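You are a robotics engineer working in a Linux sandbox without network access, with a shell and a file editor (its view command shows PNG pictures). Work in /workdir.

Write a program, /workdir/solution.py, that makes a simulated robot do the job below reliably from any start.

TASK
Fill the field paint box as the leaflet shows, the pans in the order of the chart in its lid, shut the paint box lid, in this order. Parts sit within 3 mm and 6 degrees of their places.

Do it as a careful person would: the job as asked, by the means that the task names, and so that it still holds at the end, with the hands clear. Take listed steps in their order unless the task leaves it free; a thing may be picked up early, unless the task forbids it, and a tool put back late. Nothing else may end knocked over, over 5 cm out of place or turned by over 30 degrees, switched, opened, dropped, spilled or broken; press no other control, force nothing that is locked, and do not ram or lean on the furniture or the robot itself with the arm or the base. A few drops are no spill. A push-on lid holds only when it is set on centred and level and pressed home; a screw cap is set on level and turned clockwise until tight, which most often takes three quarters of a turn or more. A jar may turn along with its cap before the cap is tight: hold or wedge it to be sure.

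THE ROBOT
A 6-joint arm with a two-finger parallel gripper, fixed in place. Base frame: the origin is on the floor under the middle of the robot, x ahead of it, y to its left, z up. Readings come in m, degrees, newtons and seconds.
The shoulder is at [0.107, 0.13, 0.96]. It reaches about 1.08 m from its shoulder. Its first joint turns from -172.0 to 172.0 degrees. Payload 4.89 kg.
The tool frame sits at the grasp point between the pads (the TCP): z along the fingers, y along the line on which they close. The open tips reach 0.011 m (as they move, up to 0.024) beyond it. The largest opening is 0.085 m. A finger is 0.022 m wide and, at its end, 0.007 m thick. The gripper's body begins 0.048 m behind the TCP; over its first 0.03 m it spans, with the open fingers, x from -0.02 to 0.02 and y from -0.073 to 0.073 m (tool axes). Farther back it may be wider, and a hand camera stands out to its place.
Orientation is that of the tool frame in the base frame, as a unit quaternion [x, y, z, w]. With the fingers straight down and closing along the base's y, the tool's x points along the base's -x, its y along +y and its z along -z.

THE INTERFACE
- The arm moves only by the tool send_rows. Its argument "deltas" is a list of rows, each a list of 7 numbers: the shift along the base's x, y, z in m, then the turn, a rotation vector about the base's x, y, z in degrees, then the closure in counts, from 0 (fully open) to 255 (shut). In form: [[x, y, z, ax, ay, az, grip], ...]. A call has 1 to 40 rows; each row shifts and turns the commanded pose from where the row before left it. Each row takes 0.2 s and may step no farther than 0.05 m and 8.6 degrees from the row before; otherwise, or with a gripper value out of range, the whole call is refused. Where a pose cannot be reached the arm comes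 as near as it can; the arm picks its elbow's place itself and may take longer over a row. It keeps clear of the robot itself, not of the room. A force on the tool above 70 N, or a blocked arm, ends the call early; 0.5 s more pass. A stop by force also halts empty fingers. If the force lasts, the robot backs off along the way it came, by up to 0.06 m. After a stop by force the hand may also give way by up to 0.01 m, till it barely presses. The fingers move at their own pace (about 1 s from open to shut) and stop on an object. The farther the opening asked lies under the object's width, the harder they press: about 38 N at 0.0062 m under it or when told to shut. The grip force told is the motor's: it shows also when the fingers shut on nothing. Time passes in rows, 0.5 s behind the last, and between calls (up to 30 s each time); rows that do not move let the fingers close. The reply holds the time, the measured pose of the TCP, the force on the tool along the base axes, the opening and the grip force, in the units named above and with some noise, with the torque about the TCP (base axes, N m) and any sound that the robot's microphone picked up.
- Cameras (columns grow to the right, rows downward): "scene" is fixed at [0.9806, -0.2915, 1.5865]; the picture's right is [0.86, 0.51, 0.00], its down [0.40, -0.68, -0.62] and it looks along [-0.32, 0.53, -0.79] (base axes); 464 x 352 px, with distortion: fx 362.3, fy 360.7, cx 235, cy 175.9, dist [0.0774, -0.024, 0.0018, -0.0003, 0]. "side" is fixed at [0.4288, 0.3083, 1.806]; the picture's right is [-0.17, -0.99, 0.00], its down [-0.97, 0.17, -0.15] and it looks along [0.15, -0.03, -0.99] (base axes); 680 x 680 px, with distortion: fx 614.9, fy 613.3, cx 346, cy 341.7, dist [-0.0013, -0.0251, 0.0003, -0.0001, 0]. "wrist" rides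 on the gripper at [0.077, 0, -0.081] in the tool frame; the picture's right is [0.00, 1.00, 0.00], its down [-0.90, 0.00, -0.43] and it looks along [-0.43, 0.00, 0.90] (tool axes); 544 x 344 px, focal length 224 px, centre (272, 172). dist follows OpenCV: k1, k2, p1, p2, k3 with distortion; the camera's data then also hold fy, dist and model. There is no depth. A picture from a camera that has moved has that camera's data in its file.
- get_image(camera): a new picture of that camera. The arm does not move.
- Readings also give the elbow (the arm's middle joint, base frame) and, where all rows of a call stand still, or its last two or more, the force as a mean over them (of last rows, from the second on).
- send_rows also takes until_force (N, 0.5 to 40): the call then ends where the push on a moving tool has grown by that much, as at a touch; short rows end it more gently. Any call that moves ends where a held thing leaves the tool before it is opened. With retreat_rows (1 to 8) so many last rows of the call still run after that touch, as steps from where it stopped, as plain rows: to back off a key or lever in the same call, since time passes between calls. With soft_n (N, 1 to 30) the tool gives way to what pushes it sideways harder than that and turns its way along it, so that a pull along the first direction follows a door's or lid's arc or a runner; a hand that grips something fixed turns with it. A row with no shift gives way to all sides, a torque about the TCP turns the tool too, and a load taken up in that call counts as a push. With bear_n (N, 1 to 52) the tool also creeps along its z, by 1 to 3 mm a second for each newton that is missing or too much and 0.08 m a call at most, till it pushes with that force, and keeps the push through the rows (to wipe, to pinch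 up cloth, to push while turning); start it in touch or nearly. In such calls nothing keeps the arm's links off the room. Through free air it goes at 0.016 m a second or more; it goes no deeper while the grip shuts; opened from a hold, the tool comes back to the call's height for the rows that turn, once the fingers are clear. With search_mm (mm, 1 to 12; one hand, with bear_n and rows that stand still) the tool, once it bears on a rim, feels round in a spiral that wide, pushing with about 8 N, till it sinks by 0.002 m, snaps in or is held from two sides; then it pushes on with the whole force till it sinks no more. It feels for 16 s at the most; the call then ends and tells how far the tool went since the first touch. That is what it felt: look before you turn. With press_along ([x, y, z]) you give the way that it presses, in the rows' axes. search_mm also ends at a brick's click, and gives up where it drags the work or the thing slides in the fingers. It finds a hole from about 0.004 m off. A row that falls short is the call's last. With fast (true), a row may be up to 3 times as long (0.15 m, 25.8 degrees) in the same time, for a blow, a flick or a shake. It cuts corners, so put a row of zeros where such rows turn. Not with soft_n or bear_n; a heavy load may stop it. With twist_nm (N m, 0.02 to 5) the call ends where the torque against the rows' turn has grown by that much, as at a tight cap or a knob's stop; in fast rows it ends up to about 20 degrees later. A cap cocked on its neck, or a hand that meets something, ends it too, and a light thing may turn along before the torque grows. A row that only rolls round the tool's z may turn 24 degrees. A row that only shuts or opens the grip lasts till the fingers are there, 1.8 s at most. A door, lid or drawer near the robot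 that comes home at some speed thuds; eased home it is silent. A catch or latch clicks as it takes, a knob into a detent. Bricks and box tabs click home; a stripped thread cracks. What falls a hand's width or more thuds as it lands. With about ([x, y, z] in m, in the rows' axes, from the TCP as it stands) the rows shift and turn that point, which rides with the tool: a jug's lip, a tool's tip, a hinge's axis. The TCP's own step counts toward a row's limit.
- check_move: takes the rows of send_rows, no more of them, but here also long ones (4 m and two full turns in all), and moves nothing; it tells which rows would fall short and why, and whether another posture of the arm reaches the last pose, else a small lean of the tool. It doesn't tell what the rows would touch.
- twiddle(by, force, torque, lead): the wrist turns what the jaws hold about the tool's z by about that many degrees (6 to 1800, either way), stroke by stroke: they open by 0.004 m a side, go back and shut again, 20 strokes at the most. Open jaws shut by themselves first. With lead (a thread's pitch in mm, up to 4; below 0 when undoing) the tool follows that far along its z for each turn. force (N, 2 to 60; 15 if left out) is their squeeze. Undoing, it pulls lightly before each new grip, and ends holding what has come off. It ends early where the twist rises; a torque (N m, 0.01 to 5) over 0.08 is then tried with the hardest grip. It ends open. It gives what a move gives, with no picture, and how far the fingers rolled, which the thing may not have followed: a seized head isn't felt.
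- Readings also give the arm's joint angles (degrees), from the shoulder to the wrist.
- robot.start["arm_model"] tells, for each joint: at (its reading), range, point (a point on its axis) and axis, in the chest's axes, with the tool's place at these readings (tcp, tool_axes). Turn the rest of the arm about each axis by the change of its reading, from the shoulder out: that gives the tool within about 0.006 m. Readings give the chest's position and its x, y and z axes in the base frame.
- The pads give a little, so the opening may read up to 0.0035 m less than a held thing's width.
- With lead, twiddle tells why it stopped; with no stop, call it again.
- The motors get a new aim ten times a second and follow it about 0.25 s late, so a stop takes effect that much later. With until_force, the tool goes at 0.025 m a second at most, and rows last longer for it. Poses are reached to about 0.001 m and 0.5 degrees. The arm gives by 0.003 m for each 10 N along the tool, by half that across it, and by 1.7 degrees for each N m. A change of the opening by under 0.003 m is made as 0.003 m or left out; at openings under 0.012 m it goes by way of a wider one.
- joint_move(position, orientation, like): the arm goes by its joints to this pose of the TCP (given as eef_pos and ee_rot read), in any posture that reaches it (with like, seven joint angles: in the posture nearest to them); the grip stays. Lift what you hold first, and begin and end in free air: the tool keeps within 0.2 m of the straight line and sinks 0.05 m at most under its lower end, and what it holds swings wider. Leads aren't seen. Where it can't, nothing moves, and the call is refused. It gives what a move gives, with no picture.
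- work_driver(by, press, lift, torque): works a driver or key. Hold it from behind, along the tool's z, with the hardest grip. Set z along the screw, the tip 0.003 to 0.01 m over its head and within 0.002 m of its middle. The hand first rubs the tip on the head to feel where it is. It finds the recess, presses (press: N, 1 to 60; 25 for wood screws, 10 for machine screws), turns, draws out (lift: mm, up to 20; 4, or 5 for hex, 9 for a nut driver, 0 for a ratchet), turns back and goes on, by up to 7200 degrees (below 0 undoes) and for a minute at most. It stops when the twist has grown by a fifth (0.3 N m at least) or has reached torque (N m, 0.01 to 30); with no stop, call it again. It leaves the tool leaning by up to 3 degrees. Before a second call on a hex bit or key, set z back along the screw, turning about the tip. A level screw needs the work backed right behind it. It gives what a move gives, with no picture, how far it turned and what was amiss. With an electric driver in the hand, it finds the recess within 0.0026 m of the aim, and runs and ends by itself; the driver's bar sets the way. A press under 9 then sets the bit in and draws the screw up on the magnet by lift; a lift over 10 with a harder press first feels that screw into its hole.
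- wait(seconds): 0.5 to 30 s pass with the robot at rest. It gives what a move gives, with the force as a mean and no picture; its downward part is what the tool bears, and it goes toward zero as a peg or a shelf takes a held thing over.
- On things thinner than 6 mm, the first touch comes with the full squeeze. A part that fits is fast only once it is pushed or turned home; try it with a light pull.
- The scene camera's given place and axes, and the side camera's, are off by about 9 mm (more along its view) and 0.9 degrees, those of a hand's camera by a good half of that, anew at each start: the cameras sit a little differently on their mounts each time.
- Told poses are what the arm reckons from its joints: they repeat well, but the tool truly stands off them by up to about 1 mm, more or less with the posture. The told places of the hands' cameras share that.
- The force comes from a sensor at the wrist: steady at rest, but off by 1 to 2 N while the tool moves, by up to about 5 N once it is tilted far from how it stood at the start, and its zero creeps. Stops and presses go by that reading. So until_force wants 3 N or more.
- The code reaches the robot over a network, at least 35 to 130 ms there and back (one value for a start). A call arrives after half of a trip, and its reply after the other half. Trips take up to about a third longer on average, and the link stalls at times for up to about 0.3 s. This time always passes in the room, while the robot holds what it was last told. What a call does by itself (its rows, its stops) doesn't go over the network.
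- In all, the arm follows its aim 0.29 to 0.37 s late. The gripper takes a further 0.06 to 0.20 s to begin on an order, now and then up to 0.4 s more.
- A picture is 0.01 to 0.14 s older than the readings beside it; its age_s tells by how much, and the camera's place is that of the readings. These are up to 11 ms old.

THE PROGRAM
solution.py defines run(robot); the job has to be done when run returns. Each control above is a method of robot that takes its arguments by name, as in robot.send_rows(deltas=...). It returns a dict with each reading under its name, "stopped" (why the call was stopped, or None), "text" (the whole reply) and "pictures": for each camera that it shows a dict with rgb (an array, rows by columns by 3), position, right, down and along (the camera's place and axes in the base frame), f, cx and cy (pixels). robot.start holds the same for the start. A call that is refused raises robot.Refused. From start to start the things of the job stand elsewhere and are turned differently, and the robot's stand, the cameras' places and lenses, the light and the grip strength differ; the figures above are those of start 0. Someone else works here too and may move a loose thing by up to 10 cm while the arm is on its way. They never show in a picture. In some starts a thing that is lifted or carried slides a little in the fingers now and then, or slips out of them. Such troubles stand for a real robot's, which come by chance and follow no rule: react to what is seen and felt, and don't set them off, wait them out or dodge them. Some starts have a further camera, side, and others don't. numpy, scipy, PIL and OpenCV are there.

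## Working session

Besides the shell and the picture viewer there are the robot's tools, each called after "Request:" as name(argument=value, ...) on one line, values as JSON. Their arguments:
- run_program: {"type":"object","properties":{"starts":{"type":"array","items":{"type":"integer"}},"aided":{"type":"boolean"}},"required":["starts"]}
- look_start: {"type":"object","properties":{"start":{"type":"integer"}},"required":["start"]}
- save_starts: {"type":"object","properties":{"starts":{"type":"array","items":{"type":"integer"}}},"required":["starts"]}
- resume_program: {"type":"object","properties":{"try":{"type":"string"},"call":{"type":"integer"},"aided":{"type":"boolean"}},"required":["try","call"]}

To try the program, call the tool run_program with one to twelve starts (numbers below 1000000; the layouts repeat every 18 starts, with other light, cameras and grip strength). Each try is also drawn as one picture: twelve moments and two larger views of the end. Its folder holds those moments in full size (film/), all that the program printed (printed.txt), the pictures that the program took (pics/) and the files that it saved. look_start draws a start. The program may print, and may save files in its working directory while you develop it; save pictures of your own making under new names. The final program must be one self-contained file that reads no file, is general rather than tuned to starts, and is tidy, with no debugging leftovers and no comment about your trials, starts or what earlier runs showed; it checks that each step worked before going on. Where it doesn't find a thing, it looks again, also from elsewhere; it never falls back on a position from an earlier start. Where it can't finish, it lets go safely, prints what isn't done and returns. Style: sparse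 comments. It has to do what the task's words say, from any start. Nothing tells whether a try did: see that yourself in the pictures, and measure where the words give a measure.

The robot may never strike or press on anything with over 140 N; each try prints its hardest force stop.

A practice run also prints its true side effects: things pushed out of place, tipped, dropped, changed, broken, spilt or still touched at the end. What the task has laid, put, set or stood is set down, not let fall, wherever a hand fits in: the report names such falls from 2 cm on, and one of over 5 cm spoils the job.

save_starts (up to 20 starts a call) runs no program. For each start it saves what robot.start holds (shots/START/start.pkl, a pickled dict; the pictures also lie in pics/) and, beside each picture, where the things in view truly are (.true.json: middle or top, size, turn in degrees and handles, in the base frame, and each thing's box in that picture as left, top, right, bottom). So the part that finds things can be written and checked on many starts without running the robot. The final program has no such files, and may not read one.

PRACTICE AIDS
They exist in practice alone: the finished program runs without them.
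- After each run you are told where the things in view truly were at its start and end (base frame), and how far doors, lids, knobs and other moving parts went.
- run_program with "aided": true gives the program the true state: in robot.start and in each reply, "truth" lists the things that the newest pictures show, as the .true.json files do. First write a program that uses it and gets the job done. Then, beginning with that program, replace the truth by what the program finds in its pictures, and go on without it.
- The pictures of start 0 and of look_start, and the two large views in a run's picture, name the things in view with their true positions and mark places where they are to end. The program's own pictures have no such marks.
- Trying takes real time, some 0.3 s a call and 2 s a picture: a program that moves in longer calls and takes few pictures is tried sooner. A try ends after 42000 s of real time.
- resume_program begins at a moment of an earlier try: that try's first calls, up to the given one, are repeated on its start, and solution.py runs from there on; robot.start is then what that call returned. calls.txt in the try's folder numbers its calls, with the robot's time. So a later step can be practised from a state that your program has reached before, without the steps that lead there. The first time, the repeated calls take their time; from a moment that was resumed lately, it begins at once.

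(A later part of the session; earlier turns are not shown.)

```bash
cd /workdir && cat src/p4_find.py src/p4_things.py
```

```text
# ---------------------------------------------------------------- finding things

def patches(view, smallest=18, largest=14000):
    """The four-cornered areas of even colour, as corners in the picture."""
    smooth = cv2.GaussianBlur(np.float32(view.rgb), (0, 0), 0.7)
    slope = np.sqrt(sum((cv2.Sobel(smooth, -1, *d, scale=0.125) ** 2).sum(2) for d in ((1, 0), (0, 1))))
    quads = []
    for level in (4, 6.5, 10, 16):
        seeds = cv2.connectedComponents(np.uint8(slope < level), connectivity=4)[1]
        seeds[np.bincount(seeds.ravel())[seeds] < 5] = 0
        labels = cv2.watershed(np.uint8(smooth), seeds)
        areas = np.bincount(np.maximum(labels, 0).ravel())
        for label, box in enumerate(ndimage.find_objects(np.maximum(labels, 0)), 1):
            if not smallest < areas[label] < largest:
                continue
            v, u = np.nonzero(labels[box] == label)
            inside = np.column_stack([u + box[1].start, v + box[0].start])
            hull = cv2.convexHull(np.float32(inside))
            if len(hull) < 4 or not view.shows(inside.mean(0)):
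                continue
            quad = cv2.approxPolyN(hull, 4).reshape(-1, 2).astype(float)
            if len(quad) == 4 and areas[label] > 0.8 * cv2.contourArea(np.float32(quad)):
                if not any(norm(quad[:, None] - q, axis=2).min(1).max() < 2 for q in quads):
                    quads.append(quad)
    return np.reshape(quads, (-1, 4, 2))


def spot_box(view):
    """The box's pose, from the grid of swatches in its open lid, or None."""
    quads = patches(view, 50)
    if len(quads) < 8:
        return None
    centres, sizes = quads.mean(1), np.sqrt([cv2.contourArea(q) for q in np.float32(quads)])
    colours = view.rgb[tuple(np.int32(centres[:, ::-1].T))].astype(float)
    vivid = np.flatnonzero(np.ptp(colours, axis=1) > 0.4 * colours.max(1))
    swatches, rays, camera = apply(lid_pose(LID_OPEN), SWATCHES), view.rays(centres), inv(view.pose)
    downs = rays / -rays[:, 2:]

    def match(T, size):
        off = norm(view.project(apply(T, swatches))[:, None] - centres, axis=2) / size
        off[:, abs(np.log(sizes / size)) > 0.55] = 9
        return off.min(1), off.argmin(1)

    guesses = []
    for a, b in itertools.permutations(vivid, 2):
        apart = norm(centres[a] - centres[b]) / sizes[a]
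        if 0.6 < apart < 2 and 0.75 < sizes[a] / sizes[b] < 1.3 and max(rays[[a, b], 2]) < -0.1:
            step = downs[b] - downs[a]
            depth = SWATCH_PITCH / norm(step)
            for k in (0, 1, 2, 3, 4, 6, 7, 8, 9, 10) if 120 < depth < 700 else ():
                T = flat(*view.eye + depth * downs[a], bearing(step)) @ shift(*-swatches[k])
                guesses.append((np.exp(-(match(T, sizes[a])[0] / 0.45) ** 2).sum(), T, sizes[a]))
    best, box, tried = 0.45, None, []
    for _, T, size in sorted(guesses, key=lambda g: -g[0])[:8]:
        for _ in range(2):
            off, which = match(T, size)
            near, goal = swatches[off < 0.5], centres[which[off < 0.5]]
            if len(near) > 3:
                T = T @ flat(*least_squares(lambda x: (view.project(apply(T @ flat(*x), near)) - goal).ravel(),
                                            np.zeros(4), loss="soft_l1", max_nfev=12).x)
        for guess in (T @ shift(k * SWATCH_PITCH) for k in range(-2, 3)):
            if all(norm(guess[:3, 3] - p) > 4 for p in tried):
                tried.append(guess[:3, 3])
                x, found = align(lambda x: [camera @ guess @ flat(*x) @ lid_pose(LID_OPEN)], [(view, LID)],
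                                 [9, 9, 9, 4], (3, 2))
                merit = (5 * found[0] - 4).sum() / len(LID.points)
                if merit > best:
                    best, box = merit, guess @ flat(*x)
    return box


def calibrate(rig, views):
    """Fit the camera's mount and the work frame to views of the box; gives the lid's angle."""
    slack = np.array([8, 8, 8, 1, 1, 1, 20, 20, 20, 3, 3])
    boxes = [(v, T) for v, T in zip(views, map(spot_box, views)) if T is not None]
    if len(boxes) < 3:
        raise Trouble("the chart was not seen from enough sides")
    middle = np.median([T[:3, 3] for _, T in boxes], axis=0)
    spotted = [(v, v.project(apply(T @ lid_pose(LID_OPEN), SWATCHES))) for v, T in boxes
               if norm(T[:3, 3] - middle) < 26]

    def poses(x, angle):
        box = [inv(twist(x[:6])) @ inv(v.pose) @ flat(*x[6:10]) for v in views]
        return box + [T @ lid_pose(angle + x[10]) for T in box]

    def adopt(x):
        rig.mount, rig.work = rig.mount @ twist(x[:6]), rig.work @ flat(*x[6:10])

    def errors(x):
        lids = dict(zip(views, poses(x, LID_OPEN)[len(views):]))
        return np.concatenate([(v.pixels(apply(lids[v], SWATCHES)) - at).ravel() for v, at in spotted] + [x / slack])

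    x = least_squares(errors, np.zeros(11), loss="soft_l1").x
    adopt(x)
    angle = LID_OPEN + x[10]
    paper = apply(lid_pose(angle), CHART_PAPER)
    tones = np.vstack([v.colours(paper[v.sees(paper)]) for v, _ in spotted])
    tones = tones[tones.min(1) > np.percentile(tones.min(1), 60)]
    rig.light = rig.light * np.median(tones / tones[:, 1:2], axis=0)
    for reaches in ((4, 3, 2), (2, 2)):
        for v in views:
            v.update()
        x, found = align(lambda x: poses(x, angle), [(v, s) for s in (BOX, LID) for v in views], slack, reaches)
        adopt(x)
        angle += x[10]
    if share(found[len(views):]) < 0.6:
        raise Trouble("the views of the box do not agree")
    return angle


def is_neutral(colour):
    return colour.max() < 1.35 * colour.min() + 1


def tone_of(colour, white, veil):
    """Hue and brightness, free of the light. veil evens out the gloss of the paint."""
    r, g, b = np.log(colour / white + veil)
    return np.array([r - g, b - g, 0.2 * (r + g + b)])


def read_chart(views, lid):
    middle, paper = Block(np.eye(4), (8, 12, 0)).skin(4), apply(lid, CHART_PAPER)
    tones = []
    for points in (apply(lid, s + middle) for s in SWATCHES):
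        seen = [tone_of(np.median(v.colours(points), 0), np.percentile(v.colours(paper[v.sees(paper)]), 80), 0.07)
                for v in views if v.sees(points).all()]
        if not seen:
            raise Trouble("the chart could not be read")
        tones.append(np.median(seen, 0))
    return np.array(tones)


def blobs(mask, lengths, widths, opening=3):
    """Level poses, x along the longer side, of the mask's patches that have about this size."""
    mask = cv2.morphologyEx(np.uint8(mask), cv2.MORPH_CLOSE, np.ones((3, 3)))
    size = int(opening / GRID_STEP) | 1
    mask = cv2.morphologyEx(mask, cv2.MORPH_OPEN, cv2.getStructuringElement(cv2.MORPH_ELLIPSE, (size, size)))
    for contour in cv2.findContours(mask, cv2.RETR_EXTERNAL, cv2.CHAIN_APPROX_SIMPLE)[0]:
        centre, sides, yaw = cv2.minAreaRect(np.float32(GRID[contour[:, 0, 1], contour[:, 0, 0], :2]))
        if lengths[0] < max(sides) < lengths[1] and widths[0] < min(sides) < widths[1]:
            yield np.array([*centre, GRID_HEIGHT]), yaw + 90 * (sides[1] > sides[0])


def face_poses(view, quad, half, z):
    """Poses, with their misfit, of a rectangle at about that height which would show as this quad."""
    corners = view.on_level(quad, z)
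    centre = corners.mean(0)
    ray, distance = unit(centre - view.eye), norm(centre - view.eye)
    rays = view.rays(quad)
    square_on = rays * (distance / (rays @ ray))[:, None]
    for k in (0, 1):
        axes = np.roll([(-1, 1, 1, -1), (-1, -1, 1, 1)], k, 1) / 4
        sides, level = axes @ square_on, axes @ corners
        grow = (1 + 0.7 * distance / view.focal / norm(sides, axis=1)) / half
        sides, level = sides * grow[:, None], level * grow[:, None]
        misfit = abs(np.linalg.svd(level, compute_uv=False) - 1).max()
        if misfit < 0.22:
            yield misfit, flat(*centre, bearing(level[1]) - 90)
        u, s, _ = np.linalg.svd(sides)
        if 0.82 < s[0] < 1.18 and s[1] > 0.4 * s[0] and misfit > 0.05:
            for sign in (-1, 1):
                x, y = unit(sides / s[0] + sign * np.sqrt(1 - (s[1] / s[0]) ** 2) * u[:, 1:] * ray)
                y *= -np.sign(np.cross(x, y) @ ray)
                if 10 < between(np.cross(x, y), Z) < 58:
                    yield 0.15 + abs(s[0] - 1), frame(centre, x, y, np.cross(x, y))


def find(kind, views, screens, levels, masked=(), known=()):
    """The things of a kind that the views show, surest first, apart from the known ones."""
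    found = []
    for view in views:
        for thing in kind.guesses(view, view.from_above(GRID_HEIGHT, [*screens, *masked]), levels):
            ray = unit(thing.at - view.eye)
            if any(norm(np.cross(t.at - thing.at, ray)) < 6 for t in known):
                continue
            if any(t.fit > 0.9 and t.seen > 1 and t.level and norm(np.cross(t.at - thing.at, ray)) < 14 for t in found):
                continue
            if thing.refine([view], screens).fit > kind.sure - 0.15:
                thing.refine(views, screens).rest_on(levels(thing.at), views, screens)
                supported = min(levels(thing.at)) - 6 < thing.lowest < max(levels(thing.at)) + 11
                if thing.fit > kind.sure and supported and thing.check(views, screens):
                    found.append(thing)
    things = []
    for thing in sorted(found, key=lambda t: -t.merit):
        if all(norm(thing.at - t.at) > 16 for t in things) and all(norm(thing.at - t.at) > 8 for t in known):
            things.append(thing)
    return things


# ---------------------------------------------------------------- the loose things

Grip = collections.namedtuple("Grip", "T width cost")
FROM_ABOVE = turn(Y, 180)


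def grip_at(T, width, pitch, depth, offset=0.0, cost=0.0):
    """The jaws close along T's y; the tips, pitched from T's z, pass its origin by depth."""
    return Grip(T @ turn(Y, pitch) @ shift(offset, 0, depth - tip_reach(width)), width, cost)


class Thing:
    """A loose part. rise is how high its frame is over a level support."""

    name, half, rise, sure, squeeze = "", np.zeros(3), 0.0, 0.7, 3.0
    slack, reaches = (6, 6, 5, 12, 12, 12), (5, 3, 2)
    alike = [np.eye(4), turn(Z, 180)]
    drops = (0.6, 1.2, 2.0, 3.0)
    colour = None

    def __init__(self, T):
        self.T, self.fit, self.seen, self.eye = T, 0.0, 0, None
        self.level = self.held = self.stowed = False

    @property
    def at(self):
        return self.T[:3, 3]

    @property
    def in_box(self):
        return max(abs(self.at[:2]) - (BOX_X, BOX_Y)) < 0

    @property
    def lowest(self):
        return min(b.corners()[:, 2].min() for b in self.blocks())

    @property
    def merit(self):
        return self.fit + 0.04 * min(self.seen, 3) + 0.04 * self.level

    @property
    def solids(self):
        return [Block(np.eye(4), self.half)]

    def blocks(self):
        return moved(self.solids, self.T)

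    def refine(self, views, screens, slack=None, reaches=None, axes=np.eye(4)):
        """Fit the pose to the views that show it; fit then tells how well they agree."""
        views = [v for v in views if v.sees(self.at + 0.5 * self.half.max() * RING, screens).mean() > 0.4]
        views = sorted(views, key=lambda v: norm(v.eye - self.at))[:4]
        views = [v for v in views if norm(v.eye - self.at) < max(400, 1.3 * norm(views[0].eye - self.at))]
        self.fit, self.seen, self.level = 0.0, len(views), False
        if views:
            self.eye, T, back = views[0].eye, self.T, inv(self.T)
            cameras, pivot = [inv(v.pose) for v in views], frame(self.at, *axes[:3, :3].T)
            items = [(v, self.shape(apply(back, v.eye)), moved(screens, back)) for v in views]

            def place(x):
                self.T = pivot @ twist(x) @ inv(pivot) @ T
                return [camera @ self.T for camera in cameras]

            slack = slack or np.multiply(self.slack, (1, 1, 0.15 if len(views) == 1 else 1, 1, 1, 1))
            found = align(place, items, slack, reaches or self.reaches)[1]
            self.fit = share(found, 0.5 * len(items[0][1].points))
        return self

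    def check(self, views, screens):
        """Whether its colours bear out what its edges say."""
        return True

    def lying(self):
        """The nearest level attitude, and its height over the support."""
        return swing(self.T[:3, 2], Z) @ attitude(self.T), self.rise

    def rest_on(self, levels, views, screens):
        """Take it to lie flat on one of these levels, unless the views say otherwise."""
        R, rise = self.lying()
        z, tilt = min(levels, key=lambda z: abs(z + rise - self.at[2])) + rise, norm(rotvec(R @ inv(self.T)))
        if self.eye is not None and abs(z - self.at[2]) < 9 and tilt < 18:
            other, ray = copy.copy(self), self.at - self.eye
            other.T = shift(*self.at + ray * (z - self.at[2]) / ray[2]) @ R
            other.refine(views, screens, (4, 4, 0.05, 0.02, 0.02, 8), (3, 2))
            if other.fit > self.fit - (0.12 if abs(z - self.at[2]) < 2.5 and tilt < 8 else 0.04):
                self.T, self.fit, self.level = other.T, other.fit, True
        return self

    def attitudes(self):
        """The ways to set it down for a new grip, the most useful first."""
        return [(np.eye(4), self.rise)]

    def faces_gripped(self):
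        return [(FROM_ABOVE, 2 * self.half[1]), (turn(Z, 90) @ FROM_ABOVE, 2 * self.half[0])]

    def loose_grips(self):
        """Grips by two opposite faces, from any side, rated by how much the pads cover."""
        grips = []
        for T, width in self.faces_gripped():
            face = Block(np.eye(4), abs(self.half @ abs(T[:3, :3])) * (1, 0, 1)).skin(1.5)
            for pitch, depth, offset in itertools.product(range(0, 360, 15), (4.5, 2, -1, -4), (0, 4, -4)):
                x, _, z = apply(turn(Y, -pitch), face).T
                area = 2.0 * ((abs(x - offset) < PAD_HALF) & (z < depth)).sum()
                if area > 45:
                    grips += [grip_at(T @ turn(Z, side), width, sign * pitch, depth, sign * offset, 2500 / area)
                              for side, sign in ((0, 1), (180, -1))]
        return grips


class Holder(Thing):
    name, half, solids, squeeze = "pan holder", np.array([*HOLDER_HALF, 0]), HOLDER.blocks, 4.0
    slack, reaches, sure = (8, 8, 5, 2, 2, 4), (8, 5, 3, 2), 0.6
    alike, drops = [np.eye(4)], (0.3,)
    place = shift(-23.4, 12.3, BOX_FLOOR)

    def shape(self, eye):
        return HOLDER

    @classmethod
    def guesses(cls, view, top, levels):
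        white = np.where(abs(top["yellow"] - 100) < 17, top["white"], np.nan)
        for factor in (1.5, 2, 2.6) if np.isfinite(white).any() else ():
            mask = ndimage.binary_closing(white > factor * np.nanpercentile(white, 35), iterations=3)
            for at, yaw in blobs(mask, (150, 185), (105, 140), 40):
                yield cls(flat(*at, wrap(yaw, 180)))

    def grips(self):
        rib = shift(z=CELL_TOP + 1.5) @ FROM_ABOVE
        return [grip_at(rib @ turn(Z, side), 2 * RIB_HALF[1], pitch, -corner_dip(pitch), cost=2 * abs(pitch))
                for side in (0, 180) for pitch in (0, 10, -10, 20, -20)]

    loose_grips = grips


class Cup(Thing):
    name, half, rise, squeeze = "water cup", np.array([18.0, 18.0, 9.0]), 9.0, 2.5
    slack, sure = (5, 5, 5, 10, 10, 0.01), 0.55
    rim = Shape([ring(18.0, 9.0), ring(16.6, 9.0, bright=False)], thin=True)
    solids = [Block(turn(Z, a), (17.4, 4.7, 9)) for a in range(0, 180, 30)]
    alike = [turn(Z, a) for a in range(0, 360, 15)]
    place = shift(83.1, 42.4, BOX_FLOOR + rise)

    def shape(self, eye):
        return self.rim

    @classmethod
    def guesses(cls, view, top, levels):
        for z in (7, 13, 19):
            white = np.log(view.from_above(z, ())["white"] + 4)
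            white = np.float32(np.where(np.isfinite(top["white"] + white), white, 0))
            ridge = np.minimum(cv2.morphologyEx(white, cv2.MORPH_TOPHAT, np.ones((5, 5))), 0.2)
            arcs = [sum(np.roll(ridge, np.int32(np.round(p[:2] / GRID_STEP)), (0, 1)) for p in arc)
                    for arc in np.split(ring(17.3, 0, count=32), 4)]
            merit = (np.min(arcs, 0) + np.mean(arcs, 0)) / (16 * 0.2)
            peaks = np.argwhere((merit == ndimage.maximum_filter(merit, 25)) & (merit > 0.3))
            for v, u in sorted(peaks, key=lambda p: -merit[tuple(p)])[:3]:
                yield cls(shift(*GRID[v, u, :2], z - cls.rise))

    def grips(self):
        return [grip_at(FROM_ABOVE, 36, 0, -3.0)]

    def loose_grips(self):
        return [grip_at(FROM_ABOVE, 36, pitch, depth, cost=10 - depth)
                for pitch in range(-45, 46, 15) for depth in (3, 0, -3)]


class Sponge(Thing):
    name, half, rise, squeeze = "sponge", np.array([17.0, 22.0, 8.5]), 8.5, 6.0
    reaches = (7, 5, 3, 2)
    hull = (Block(np.eye(4), half - 2).corners()[:, None] + 2 * unit(Block(np.eye(4), (1, 1, 1)).skin(1))).reshape(-1, 3)
    place = shift(83.1, -17.8, BOX_FLOOR + rise)

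    def shape(self, eye):
        return hull_shape(self.hull, eye, "yellow")

    @classmethod
    def guesses(cls, view, top, levels):
        for at, yaw in blobs(top["yellow"] > 148, (36, 68), (27, 56)):
            tilts = [0 * X] + [18 * d for d in (X, -X, Y, -Y)] * (len(levels(at)) > 1)
            for tilt, z, quarter in itertools.product(tilts, levels(at), (90, 0)):
                centre = view.on_level(view.project(at), z + cls.rise + 0.15 * norm(tilt))[0]
                yield cls(shift(*centre) @ turn(tilt) @ turn(Z, yaw + quarter))

    def grips(self):
        return [grip_at(FROM_ABOVE, 44, pitch, 0.5 - corner_dip(pitch), cost=abs(pitch)) for pitch in (0, 12, -12)]


class Rod(Thing):
    """A round thing along x. Its bay is too narrow for the fingers, so it is let go at the rim."""

    drops = (5.0, 6.0, 7.0, 8.0, 9.0, 10.0, 11.5)
    waist, girth = 0.0, 0.0

    def rest_on(self, levels, views, screens):
        return self

    def rod_grips(self, rolls, depths):
        return [grip_at(shift(self.waist) @ turn(X, roll) @ FROM_ABOVE @ turn(Z, side), self.girth, pitch,
                        depth - 0.8 * corner_dip(pitch), cost=abs(pitch) - depth)
                for roll, side, pitch, depth in itertools.product(rolls, (0, 180), (0, 12, -12, 24, -24), depths)]

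    def grips(self):
        return self.rod_grips([-10], [2.0])

    def loose_grips(self):
        return self.rod_grips(range(-60, 61, 15), (4.0, 2.0))


class Brush(Rod):
    """Its red half lies towards -x."""

    name, half, rise, girth = "brush", np.array([55.5, 5.5, 5.5]), 5.5, 11.0
    slack = (6, 6, 5, 3, 3, 6)
    alike = [turn(X, a) for a in range(-50, 51, 10)]
    solids = [Block(turn(X, a), (55.5, 5.1, 2.1)) for a in range(0, 180, 45)]
    place = shift(-44.0, -60.2, BOX_FLOOR + rise)

    def shape(self, eye):
        tone, channel = (1, "red") if self.in_box else (-1, "white")
        return rod_shape([(-55.5, 4.2, 4.2, tone), (-53, 5.5, 5.5, tone), (0, 5.5, 5.5, 0)], eye, channel)

    @classmethod
    def guesses(cls, view, top, levels):
        for at, yaw in blobs(top["red"] > 132, (42, 68), (6, 20)):
            for z in (*levels(at), 5.5):
                T = flat(*view.on_level(view.project(at), z + cls.rise)[0], yaw)
                ends = [apply(T, [(s * x, y, 2) for x in range(33, 78, 4) for y in (-2, 0, 2, 9, -9)]) for s in (1, -1)]
                ends = [np.log(view.colours(e).min(1) + 3).reshape(-1, 5) for e in ends]
                shine = [np.median(e[:, :3].max(1) - e[:, 3:].mean(1)) for e in ends]
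                yield cls(T @ turn(Z, 180 * (shine[1] > shine[0])) @ shift(27.7))


class Tube(Rod):
    """Its cap lies towards +x."""

    name, half, rise, waist, girth, squeeze = "paint tube", np.array([35.5, 8.5, 7.0]), 6.0, 10.0, 14.0, 2.5
    slack, reaches, sure = (6, 6, 5, 20, 20, 8), (6, 4, 3, 2), 0.6
    alike = [np.eye(4), turn(X, 180)]
    solids = [Block.span((-35.5, -5), (-8.5, 8.5), (-4, 4))]
    solids += [Block(shift(15) @ turn(X, a), (20.5, 6.5, 2.7)) for a in range(0, 180, 45)]
    place = shift(62.5, -60.2, BOX_FLOOR + rise)

    def shape(self, eye):
        dark = 0 if self.in_box else -1
        return rod_shape([(-35.3, 8.5, 1, 1), (-20, 8.1, 3, dark), (18.5, 7, 7, 1), (21.3, 6.3, 6.3, dark),
                          (35.3, 6.3, 6.3, 0)], eye)

    @classmethod
    def guesses(cls, view, top, levels):
        for at, yaw in blobs((top["red"] < 85) & (top["yellow"] < 88), (30, 58), (8, 24), 5):
            for roll, z, end in itertools.product((0, 50, -50), levels(at), (0, 180)):
                centre = view.on_level(view.project(at), z + cls.rise)[0]
                yield cls(flat(*centre, yaw + end) @ turn(Y, -3) @ turn(X, roll))


class Pan(Thing):
    """Its paint lies towards +z. colour is its place in the chart, once its tone has been seen."""

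    name, half, rise, sure = "paint pan", PAN_HALF, PAN_HALF[2], 0.72
    slack, reaches, drops = (4, 4, 4, 12, 12, 12), (3, 2, 2), (0.6, 1.2, 1.8, 2.4, 3.0, 3.6)
    faces = [frame(PAN_HALF * n, u, np.cross(n, u), n) for n, u in ((Z, X), (-Z, X), (X, Z), (-X, Z), (Y, Z), (-Y, Z))]
    sizes = [abs(PAN_HALF @ abs(f[:3, :2])) for f in faces]
    rims = [np.vstack(outline(f, *s, step=2.2, trim=2)) for f, s in zip(faces, sizes)]
    paint = np.vstack(outline(faces[0], *sizes[0] - PAN_RIM, bright=False, step=2.2, trim=2))
    tone, sides_seen = None, False

    @property
    def upper_face(self):
        return int(np.argmax([self.T[2, :3] @ f[:3, 2] + 0.35 * (i == 0) for i, f in enumerate(self.faces)]))

    def shape(self, eye):
        i = self.upper_face
        return Shape([self.rims[i]] + [self.paint] * (i == 0), thin=i == 0)

    def lying(self):
        face = self.faces[self.upper_face]
        return swing(self.T[:3, :3] @ face[:3, 2], Z) @ attitude(self.T), norm(face[:3, 3])

    def face_colours(self, i, views, screens):
        """From each view of a face: the colour of its middle, of its rim and of what lies round it."""
        T, size = self.T @ self.faces[i], self.sizes[i]
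        middle = apply(T, Block(np.eye(4), (*0.5 * size, 0)).skin(3))
        borders = [apply(T, np.vstack(outline(np.eye(4), *size + d))[:, :3]) for d in (-PAN_RIM / 2, 4)]
        return [(np.median(v.colours(middle), 0), *[np.percentile(v.colours(b), 60, axis=0) for b in borders])
                for v in views if unit(v.eye - self.at) @ T[:3, 2] > 0.35 and v.sees(middle, screens).all()
                and norm(v.eye - self.at) < 1.5 * norm(self.eye - self.at)]

    def check(self, views, screens):
        i = self.upper_face
        seen = self.face_colours(i, views, screens)
        plain = [is_neutral(middle) and middle.min() > 0.85 * rim.min() for middle, rim, _ in seen]
        bright = [max(middle.min(), rim.min()) > 1.2 * ground.min() for middle, rim, ground in seen]
        if not seen or np.mean(bright) < 0.4 or (np.mean(plain) > 0.5) == (i == 0):
            return False
        if i == 0:
            self.tone = np.median([tone_of(middle, rim.max(), 0.035) for middle, rim, _ in seen], 0)
        elif i > 1:
            self.turn_to_paint(np.median([middle.mean() for middle, _, _ in seen]), views, screens)
        return True

    def turn_to_paint(self, white, views, screens):
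        """On its side, tell the paint from the bottom by its stronger or darker colour."""
        signs = []
        for i in (0, 1):
            tones = [tone_of(middle, white, 0.01) for middle, _, _ in self.face_colours(i, views, screens)]
            signs.append(np.median([max(norm(t[:2]) - 0.6, -1.15 - t[2]) for t in tones]) if tones else 0.0)
        self.sides_seen = any(signs)
        if signs[1] > signs[0]:
            self.T = self.T @ turn(self.faces[self.upper_face][:3, 2], 180)

    @classmethod
    def guesses(cls, view, top, levels):
        guesses = []
        for quad in patches(view):
            centre = quad.mean(0)
            at = view.on_level(centre, GRID_HEIGHT)[0]
            v, u = np.int32((at[1::-1] - GRID[0, 0, 1::-1]) / GRID_STEP)
            if not (0 <= v < len(GRID) and 0 <= u < len(GRID[0]) and np.isfinite(top["white"][v, u])):
                continue
            middles = (quad + np.roll(quad, 1, 0)) / 2 - centre
            white = sample(view.channels["white"], [centre + middles * (1 + d / (norm(middles, axis=1) + 0.1))[:, None]
                                                    for d in (-2.5, 0.8, 1.6, 2.4, 3.2)])
            neutral, kinds = is_neutral(view.colours(at)[0]), []
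            if not neutral or (white[1:].max(0) > 1.15 * white[0]).sum() >= 3:
                kinds += [(0, cls.sizes[0] - PAN_RIM / 2)]
            if neutral and (white[1:].min(0) < 0.8 * white[0]).sum() >= 3:
                kinds += [(i, cls.sizes[i]) for i in (1, 2, 4)]
            for (i, size), z in itertools.product(kinds, {*levels(at), np.mean(levels(at))}):
                for misfit, T in face_poses(view, quad, size, z + 2 * norm(cls.faces[i][:3, 3])):
                    guesses.append((misfit, T @ inv(cls.faces[i])))
        return [cls(T) for _, T in sorted(guesses, key=lambda g: g[0])]

    def grips(self):
        return [grip_at(FROM_ABOVE, 30, 0, -1.5)]

    def faces_gripped(self):
        return super().faces_gripped() + [(turn(X, 90), 2 * self.half[2])]

    def attitudes(self):
        order = (0, 2, 3, 4, 5, 1)
        return [(attitude(inv(self.faces[i])), norm(self.faces[i][:3, 3])) for i in order]


KINDS = (Holder, Sponge, Brush, Tube, Cup, Pan)
```

```bash
cd /workdir && cat src/p5_arm.py src/p6_plan.py src/p7_bench.py
```

```text
# ---------------------------------------------------------------- the arm

DOWN = frame((0, 0, 0), -X, Y, -Z)
ROLL_LIMIT = 169.0


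def tool_pose(position, yaw, pitch=0.0):
    """Fingers down, the camera looking along yaw; pitch lifts the fingers that way."""
    return shift(*position) @ turn(Z, yaw) @ turn(Y, -pitch) @ DOWN


def lean(T):
    return between(T[:3, 2], -Z)


def reading_pose(reply):
    return frame(1000 * np.asarray(reply["eef_pos"]), *Rotation.from_quat(reply["ee_rot"]).as_matrix().T)


class Kinematics:
    """The arm's links, for its elbow-up posture."""

    def __init__(self, start):
        model = start["arm_model"]
        chest = frame(1000 * np.asarray(start["chest position"]), *start["chest axes"])
        points, tcp = apply(chest, 1000 * np.array(model["point"])), apply(chest, 1000 * np.array(model["tcp"]))
        across, pointing = chest[:3, :3] @ model["axis"][1], chest[:3, :3] @ model["tool_axes"][2]
        self.hand = (tcp - points[5]) @ pointing
        wrist = tcp - self.hand * pointing
        self.shoulder = np.r_[points[0, :2], points[1, 2]]
        self.aside = (wrist - self.shoulder) @ across
        chain = np.diff([points[1], points[3], points[4], wrist], axis=0)
        self.upper, self.fore, self.neck = norm(np.cross(chain, across), axis=1)

    def solve(self, poses):
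        """For tool poses: how far the arm is stretched, its swivel, the hand's roll, points in the links."""
        x, z = poses[:, :3, 0], poses[:, :3, 2]
        wrist = poses[:, :3, 3] - self.hand * z
        d = wrist - self.shoulder
        swivel = np.arctan2(d[:, 1], d[:, 0]) - np.arcsin(np.minimum(self.aside / norm(d[:, :2], axis=1), 1))
        across = np.column_stack([-np.sin(swivel), np.cos(swivel), 0 * swivel])
        neck = unit(np.cross(z, across))
        knuckle = wrist - self.neck * neck
        span = knuckle - self.aside * across - self.shoulder
        length = norm(span, axis=1, keepdims=True)
        ahead = (length ** 2 + self.upper ** 2 - self.fore ** 2) / (2 * length)
        rise = np.sqrt(np.maximum(self.upper ** 2 - ahead ** 2, 0))
        elbow = self.shoulder + (ahead * span + rise * np.cross(span, across)) / length
        links = [wrist, knuckle, knuckle - 0.5 * self.aside * across]
        links += [self.shoulder + span + k * (elbow - self.shoulder - span) for k in (0, 0.2, 0.4)]
        roll = np.arctan2((np.cross(x, neck) * z).sum(1), -(x * neck).sum(1))
        return length[:, 0] / (self.upper + self.fore), np.degrees(swivel), np.degrees(roll), np.stack(links, 1)


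class Arm:
    """Moves the tool through poses in the work frame, and takes its pictures."""

    def __init__(self, robot):
        self.robot, self.kinematics = robot, Kinematics(robot.start)
        self.read(robot.start)
        self.aim, self.landings, self.opening = self.at, 1, WIDEST
        self.nominal = inv(self.at) @ told_pose(robot.start["pictures"]["wrist"])
        self.rig = Rig(self.nominal)

    def read(self, reply):
        self.at, self.gap = reading_pose(reply), 1000 * reply["finger_gap"]
        self.force = np.array(reply.get("mean force", reply["contact_force"]), float)
        self.squeeze = reply["finger_force"]
        self.stopped, self.text = reply["stopped"], reply["text"]

    @property
    def pose(self):
        return inv(self.rig.work) @ self.at

    def look(self):
        picture = self.robot.get_image(camera="wrist")["pictures"]["wrist"]
        tool = told_pose(picture) @ inv(self.nominal)
        tool[:3, 3] = self.at[:3, 3]
        return View(picture, self.rig, tool, self.gap)

    def solve(self, poses):
        stretch, swivel, roll, links = self.kinematics.solve(self.rig.work @ np.reshape(poses, (-1, 4, 4)))
        return stretch, swivel, roll, apply(inv(self.rig.work), links)

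    def reaches(self, poses, limit=0.993):
        stretch, _, roll, _ = self.solve(poses)
        return (stretch < limit) & (stretch > 0.3) & (abs(roll) < ROLL_LIMIT)

    def glide(self, waypoints, stride=40.0, degrees=8.0):
        """Poses through the waypoints, in steps, rolling the way that the wrist allows."""
        poses = []
        _, swivel, roll, _ = self.solve(waypoints)
        tips = [swing(-Z, T[:3, 2]) for T in waypoints]
        yaws = [bearing(-(inv(tip) @ T)[:3, 0]) for tip, T in zip(tips, waypoints)]
        for i, (a, b) in enumerate(zip(waypoints, waypoints[1:])):
            expected = wrap(swivel[i + 1] - swivel[i]) - (roll[i + 1] - roll[i])
            spin = expected + wrap(yaws[i + 1] - yaws[i] - expected)
            first, last = rotvec(tips[i]), rotvec(tips[i + 1])
            count = max(norm(b[:3, 3] - a[:3, 3]) / stride, 1.1 * np.hypot(spin, norm(last - first)) / degrees)
            for k in np.linspace(0, 1, max(1, int(np.ceil(count))) + 1)[1:]:
                poses.append(shift(*a[:3, 3] + k * (b[:3, 3] - a[:3, 3])) @ turn(first + k * (last - first))
                             @ turn(Z, yaws[i] + k * spin) @ DOWN)
        return np.array(poses)

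    def send(self, poses, **options):
        """Run through the poses, a row each. Tells whether the last one was reached."""
        closure = int(np.clip(round(255 * (1 - self.opening / WIDEST)), 0, 255))
        goals = list(self.rig.work @ np.array(poses))
        for i in range(0, len(goals), 40):
            rows = []
            for T in goals[i:i + 40]:
                step = np.r_[(T[:3, 3] - self.aim[:3, 3]) / 1000, rotvec(T @ inv(self.aim))]
                rows.append([*map(float, step.round(6)), closure])
                self.aim = T
            self.read(self.robot.send_rows(deltas=rows, **options))
            miss = np.r_[self.at[:3, 3] - self.aim[:3, 3], rotvec(self.at @ inv(self.aim))]
            if self.stopped or norm(miss[:3]) > 4 or norm(miss[3:]) > 2:
                self.aim, self.landings = self.at, 1
                return False
        # The robot's own aim is not told; landings in free air scatter round it.
        if not options and norm(self.force) < 6:
            self.landings += 1
            miss *= max(0.15, 1 / self.landings)
            self.aim = shift(*self.aim[:3, 3] + miss[:3]) @ turn(miss[3:]) @ attitude(self.aim)
        return True

    @property
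    def aimed(self):
        return inv(self.rig.work) @ self.aim

    def move(self, *waypoints, stride=40.0, rest=2, **options):
        poses, start = [], self.aimed
        for T in waypoints:
            poses += [*self.glide([start, T], stride), T]
            start = T
        return self.send(poses + [start] * (rest - 1), **options)

    def settle(self, T, within=0.4):
        """Land on T more closely than a single move does."""
        arrived = self.move(T, stride=10)
        for k in range(5):
            if not arrived or norm((inv(T) @ self.pose)[:2, 3]) < within:
                break
            arrived = self.move(T @ turn(Z, 137 * k) @ shift(1.5, 0, -1) @ turn(Z, -137 * k), T)
        return arrived

    def grip(self, opening):
        self.opening = float(np.clip(opening, 0, WIDEST))
        closure = int(round(255 * (1 - self.opening / WIDEST)))
        self.read(self.robot.send_rows(deltas=[[0, 0, 0, 0, 0, 0, closure]] * 3))


# ---------------------------------------------------------------- planning

CARRY_HEIGHT = 30.0
SIDE, NEAR, BEHIND = 225.0, -30.0, 215.0
DETOURS = [[], [(0, -60)]] + [[(s * SIDE, y) for y in ys] for s in (-1, 1)
                              for ys in ([NEAR], [BEHIND], [NEAR, BEHIND], [BEHIND, NEAR])]


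class Planner:
    """Checks poses and routes against the blocks that obstacles() gives."""

    def __init__(self, arm, obstacles):
        self.arm, self.obstacles = arm, obstacles

    def room(self, poses, gap, load=(), skip=(), fingers=1.0, body=4.0):
        """For each pose, the least gap to an obstacle beyond the given margins."""
        poses, obstacles = np.reshape(poses, (-1, 4, 4)), self.obstacles(skip)
        links = self.arm.solve(poses)[3]
        gaps = [clearance(poses, [*finger_blocks(gap), *load], obstacles) - fingers,
                clearance(poses, HAND_BODY, obstacles) - body]
        gaps += [b.distance(links).min(1) - 72 for b in obstacles if b.half.max() > 60]
        return np.min(gaps, 0)

    def hover(self, T, height, gap, load=()):
        """T, raised until the fingers and their load are at that height or above."""
        lowest = min(apply(T, b.corners())[:, 2].min() for b in [*finger_blocks(gap), *load])
        return shift(z=max(0.0, height - lowest)) @ T

    def routes(self, start, goal, gap, load):
        for height, detour in itertools.product((CARRY_HEIGHT, 38, 60, 100, 175, 240), DETOURS):
            a, b = self.hover(start, height, gap, load), self.hover(goal, height, gap, load)
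            places = np.array([a[:3, 3], *[(x, y, max(a[2, 3], b[2, 3])) for x, y in detour], b[:3, 3]])
            legs = norm(np.diff(places, axis=0), axis=1)
            cost = legs.sum() + (8 if load else 1) * (a[2, 3] - start[2, 3] + b[2, 3] - goal[2, 3])
            turning = self.arm.glide([a, b])
            shares = np.cumsum(legs)[:-1] / max(legs.sum(), 1)
            for extra, parts in enumerate([shares, 0 * shares, 0 * shares + 1][:3 if detour else 1]):
                vias = [frame(p, *turning[min(int(k * len(turning)), len(turning) - 1), :3, :3].T) if k
                        else frame(p, *a[:3, :3].T) for p, k in zip(places[1:-1], parts)]
                yield cost + 20 * extra, [start, a, *[self.hover(v, height, gap, load) for v in vias], b, goal]
            if detour:
                vias = [frame(p, *a[:3, :3].T) for p in places[1:-1]]
                vias += [frame(p, *b[:3, :3].T) for p in places[-2:-1]]
                yield cost + 80, [start, a, *[self.hover(v, height, gap, load) for v in vias], b, goal]

    def within_reach(self, T):
        """T, drawn towards the robot as far as needed."""
        inwards = unit((apply(inv(self.arm.rig.work), self.arm.kinematics.shoulder) - T[:3, 3]) * (1, 1, 0))
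        tries = np.array([shift(*d * inwards) @ T for d in range(0, 300, 10)])
        return tries[np.argmax(self.arm.solve(tries)[0] < 0.99)]

    def route(self, goal, gap, load=(), skip=()):
        start = self.arm.aimed
        margin = min(7.0, self.room([start, goal], gap, load, skip, 0, 0).min() - 0.5)
        for _, way in sorted(self.routes(start, goal, gap, load), key=lambda r: r[0]):
            way = [start, *map(self.within_reach, way[1:-1]), goal]
            way = [b for a, b in zip(way, way[1:-1]) if not np.allclose(a, b) and not np.allclose(b, goal)] + [goal]
            if all(self.passes(self.arm.glide([start, *way], *step), gap, load, skip, margin)
                   for step in ((50, 30), (8, 4))):
                return way
        return None

    def passes(self, poses, gap, load, skip, margin):
        stretch, _, roll, _ = self.arm.solve(poses)
        return (stretch.max() < 0.997 and abs(roll).max() < ROLL_LIMIT + 4
                and self.room(poses, gap, load, skip, margin, margin).min() > 0)

    def travel(self, goal, opening=None, load=(), skip=(), gap=None):
        """Go to goal round the obstacles. Tells whether there was a way."""
        arm = self.arm
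        opening = arm.opening if opening is None else opening
        way = self.route(goal, max(arm.gap, opening) if gap is None else gap, load, skip)
        if way is None:
            return False
        arm.opening = opening
        if not arm.move(*way, stride=25.0 if load else 40.0):
            raise Trouble(f"a move was cut short ({arm.stopped})")
        return True

    def viewpoints(self, target, distance, gap, screens, wish):
        """Tool poses that show the target in the middle of the picture, best first.

        wish rates the directions from the target to the camera, lower being better.
        """
        arm, poses, costs = self.arm, [], []
        roll_now = arm.solve(arm.aimed)[2][0]
        for yaw, pitch, far in itertools.product(range(0, 360, 15), (-20, -10, 0, 12, 24, 36), (1, 1.25, 1.6)):
            T = tool_pose((0, 0, 0), yaw, pitch)
            camera = T @ arm.rig.mount
            poses.append(shift(*target - far * distance * camera[:3, 2] - camera[:3, 3]) @ T)
            costs.append(0.7 * abs(pitch) + 90 * (far - 1) + wish(-camera[:3, 2]))
        poses = np.array(poses)
        costs = np.array(costs) + 0.08 * abs(arm.solve(poses)[2] - roll_now)
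        order = [i for i in np.argsort(costs) if arm.reaches(poses[i], 0.985)[0]]
        for i in order:
            eye = (poses[i] @ arm.rig.mount)[:3, 3]
            if not any(b.hides(target + 18 * RING, eye).any() for b in screens):
                if self.room(poses[i], gap, fingers=10, body=10)[0] > 0:
                    yield poses[i]



# ---------------------------------------------------------------- the work place

MAT_THICK, LEAFLET_LEAN = 11.0, 31.0
HIGH, USUAL_HEIGHT = 1100.0, 760.0
SURVEY = [(0, -90), (-200, -40), (-340, -60), (-310, 150), (-70, 200), (70, 200), (310, 150), (340, -60), (200, -40)]
SEARCH = [(0, 0), (-170, -120), (-400, -120), (-400, 60), (-380, 230), (-200, 220), (-80, 150), (0, 130), (80, 150),
          (200, 220), (380, 230), (400, 60), (400, -120), (170, -120), (190, 60), (-190, 60)]


def leaflet_block(T, xs):
    return Block.span(xs, (0, 40), (0, 310)).moved(T @ shift(z=-MAT_THICK) @ turn(X, -LEAFLET_LEAN))


class Bench:
    """What is known of the work place, and the looking that keeps it up to date."""

    def __init__(self, arm):
        self.arm, self.plan = arm, Planner(arm, self.obstacles)
        self.box, self.lid_angle, self.chart = np.eye(4), LID_OPEN, None
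        self.things, self.last_seen = [], {}
        # Until they have been seen, the mat and the leaflet are taken to be larger and nearer.
        self.mat = Block.span((-500, 500), (-250, 250), (-MAT_THICK, 0))
        self.leaflet = leaflet_block(shift(y=255), (-350, 350))
        self.fixtures = [Block.span((sx * (BOX_X - 20), sx * (BOX_X + 7)), (sy * BOX_Y, sy * (BOX_Y + 7)), (0, 9))
                         for sx in (-1, 1) for sy in (-1, 1)]
        self.fixtures += [Block.span((sx * BOX_X, sx * (BOX_X + 7)), (sy * (BOX_Y - 20), sy * BOX_Y), (0, 9))
                          for sx in (-1, 1) for sy in (-1, 1)]

    @property
    def lid(self):
        return self.box @ lid_pose(self.lid_angle)

    def screens(self):
        return [*moved(LID.blocks, self.lid), self.leaflet]

    def obstacles(self, skip=()):
        blocks = [Block.span((-900, 900), (-900, 900), (-200, -MAT_THICK)), self.mat, *self.fixtures, *self.screens()]
        blocks += moved(BOX.blocks, self.box)
        return blocks + [b for t in self.things if t not in skip and not t.held for b in t.blocks()]

    def levels(self, point):
        """The heights of what a thing there may be lying on."""
        if max(abs(point[:2]) - (BOX_X, BOX_Y)) < 0:
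            return [BOX_FLOOR, BOX_FLOOR + PLATE, BOX_FLOOR + CELL_TOP, BOX_TOP]
        beyond = max(abs(point[:2] - self.mat.T[:2, 3]) - self.mat.half[:2])
        return [0.0] * bool(beyond < 18) + [-MAT_THICK] * bool(beyond > -10)

    def get(self, kind, colour=None):
        return next((t for t in self.things if type(t) is kind and t.colour == colour), None)

    def look_at(self, target, distance, wish):
        """A view of the target, or None. wish rates the directions to the camera, lower being better."""
        target = np.array(target, float)
        opening = 45.0 if abs(target[0]) < 150 and target[1] > BOX_Y else WIDEST
        for pose in itertools.islice(self.plan.viewpoints(target, distance, opening, self.screens(), wish), 6):
            if self.plan.travel(pose, opening):
                return self.arm.look()
        return None

    def survey(self, targets, distance, wish=lambda d: 0.8 * between(d, Z)):
        views = [self.look_at((x, y, 0), distance, wish) for x, y in targets]
        return [v for v in views if v is not None]

    def find_box(self):
        """Look from high up, first to where the scene camera points."""
        arm = self.arm
        scene = told_pose(arm.robot.start["pictures"]["scene"])
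        aim = scene[:3, 3] + scene[:3, 2] * (USUAL_HEIGHT - scene[2, 3]) / scene[2, 2] - arm.kinematics.shoulder
        for aside, farther in itertools.product((0, 15, -15, 40, -40, 70, -70), (20, 150, -120)):
            yaw = bearing(aim) + aside
            out = np.clip(norm(aim[:2]) + farther, 350, 800) * turn(Z, yaw)[:2, 0]
            arm.move(shift(z=max(0, HIGH - arm.aimed[2, 3])) @ arm.aimed,
                     tool_pose((*arm.kinematics.shoulder[:2] + out, HIGH), yaw))
            view = arm.look()
            box = spot_box(view)
            if box is not None:
                arm.rig.work = box
                return view
        raise Trouble("the paint box was not found")

    def measure_box(self):
        arm, views = self.arm, [self.find_box()]
        for yaw, pitch, distance in ((90, 25, 250), (45, 10, 270), (5, -8, 270), (90, -15, 270), (135, 10, 270),
                                     (175, -8, 270), (90, 5, 230)):
            T = tool_pose((0, 0, 0), yaw, pitch)
            camera = T @ arm.rig.mount
            T = shift(*np.array([0, 70, 50]) - distance * camera[:3, 2] - camera[:3, 3]) @ T
            if self.plan.travel(self.plan.within_reach(T)):
                views.append(arm.look())
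        self.lid_angle = calibrate(arm.rig, views)
        self.chart = read_chart(views, self.lid)
        return views

    def measure_ground(self, views):
        """The mat and the leaflet are where the wood of the table ends."""
        def wood(z):
            tops = [v.from_above(z, moved(LID.blocks, self.lid))["yellow"] for v in views]
            return np.fmax.reduce([np.where(t > 145, np.nan, t) for t in tops])

        xs, ys, top = GRID[0, :, 0], GRID[:, 0, 1], wood(0)
        sides = []
        for ticks, band in ((xs, top[abs(ys) < 110]), (ys, top[:, abs(abs(xs) - 220) < 70].T)):
            bare = ndimage.uniform_filter1d(np.float32((band > 114).sum(0) > 0.6 * np.isfinite(band).sum(0)), 5) > 0.5
            sides.append([min(ticks[bare & (s * ticks > 100)], key=abs, default=s * 500) for s in (-1, 1)])
        self.mat = Block.span(*sides, (-MAT_THICK, 0))

        paper = ndimage.binary_opening((wood(-MAT_THICK) < 114) & (ys > sides[1][1] + 15)[:, None], np.ones((25, 9)))
        columns = np.flatnonzero(paper.any(0) & (abs(xs) < 400))
        if len(columns) > 150:
            foot = np.column_stack([xs[columns], ys[paper[:, columns].argmax(0)]])
            lines = [flat(*a, 0, bearing(b - a)) for a, b in zip(foot[::8], foot[100::8])]
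            offsets = [apply(inv(T), np.pad(foot, ((0, 0), (0, 1)))) for T in lines]
            T, offset = max(zip(lines, offsets), key=lambda line: (abs(line[1][:, 1]) < 4).sum())
            along = offset[abs(offset[:, 1]) < 4, 0]
            self.leaflet = leaflet_block(T @ shift(y=-4), (min(along.min(), along.max() - 420) - 10,
                                                           max(along.max(), along.min() + 420) + 10))

    def take_stock(self):
        views = self.measure_box()[:1] + self.survey(SURVEY, 280)
        self.measure_ground(views)
        self.observe(views[1:])
        for thing in self.things:
            T = flat(*thing.at[:2], 0, bearing(thing.T[:3, 0]))
            if type(thing) is Holder:
                self.fixtures.append(Block.span((-90, 90), (-48, 48), (0, max(1, thing.at[2] - 0.5))).moved(T))
            if type(thing) is Brush:
                self.fixtures += [Block.span((s * 29, s * 39), (-13, 13), (0, 13)).moved(T) for s in (-1, 1)]

    def observe(self, views, kinds=KINDS):
        """Bring the list of loose things up to date with these views."""
        screens = self.screens()
        for kind in kinds:
            own = [t for t in self.things if type(t) is kind]
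            stowed = [t for t in own if t.stowed]
            if stowed and kind is not Pan:
                continue
            masked = [b for t in self.things if type(t) not in (kind, Pan) and not (t.stowed and type(t) is Holder)
                      for b in t.blocks()]
            found = find(kind, views, screens, self.levels, masked, stowed)
            for thing in found if kind is Pan else ():
                if thing.tone is not None:
                    misfit = norm(self.chart - thing.tone, axis=1)
                    thing.colour = int(misfit.argmin()) if misfit.min() < 0.8 else -1
            kept = [t for t in own if not t.stowed and all(norm(t.at - f.at) > 16 for f in found) and not any(
                norm(v.eye - t.at) < 300 and v.sees(t.at + 1.3 * t.half.max() * RING, screens).all() for v in views)]
            things = list(stowed)
            for thing in sorted(found + kept, key=lambda t: -t.merit - 0.15 * (t in found)):
                unnamed = kind is Pan and thing.colour is None
                if thing.colour != -1 and (unnamed or all(t.colour != thing.colour for t in things)):
                    things.append(thing)
                    self.last_seen[kind, thing.colour] = thing.at
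            self.things = [t for t in self.things if type(t) is not kind] + things

    def candidate(self, kind, colour):
        """The thing asked for, or else a pan whose paint does not show."""
        unnamed = [t for t in self.things if type(t) is kind and t.colour is None]
        return self.get(kind, colour) or max(unnamed, key=lambda t: t.merit, default=None)

    def search(self, kind, colour):
        """Look round where it was last, then everywhere, then from closer by and aslant."""
        x, y, _ = self.last_seen.get((kind, colour), np.zeros(3))
        rounds = [([(x, y), (x + 70, y), (x - 70, y)], 230)]
        rounds += [(SURVEY[i:i + 3], 260) for i in range(0, len(SURVEY), 3)]
        rounds += [(SEARCH[i:i + 2], 200, lambda d: abs(between(d, Z) - 30)) for i in range(0, len(SEARCH), 2)]
        for targets in rounds:
            self.observe(self.survey(*targets))
            if self.candidate(kind, colour):
                return
        raise Trouble(f"the {kind.name} was not found")

    def inspect(self, kind, colour):
        """Two close views from different sides. Gives the thing, if it is still there, and the views."""
        if not self.candidate(kind, colour):
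            self.search(kind, colour)
        thing = self.candidate(kind, colour)
        distance, on_side = max(150, 2.4 * thing.half.max()), kind is Pan and thing.upper_face > 1
        views = [self.look_at(thing.at, distance, lambda d: 60 * (1 - abs(d @ thing.T[:3, 2])) * on_side)]
        if views[0] is not None:
            first = unit(views[0].eye - thing.at)
            views.append(self.look_at(thing.at, distance, lambda d: 3 * max(0, 35 - between(d, first))))
        views = [v for v in views if v is not None]
        self.things.remove(thing)
        self.observe(views)
        near = [t for t in self.things if type(t) is kind and not t.stowed and norm(t.at - thing.at) < 30]
        return min(near, key=lambda t: norm(t.at - thing.at), default=None), views
```

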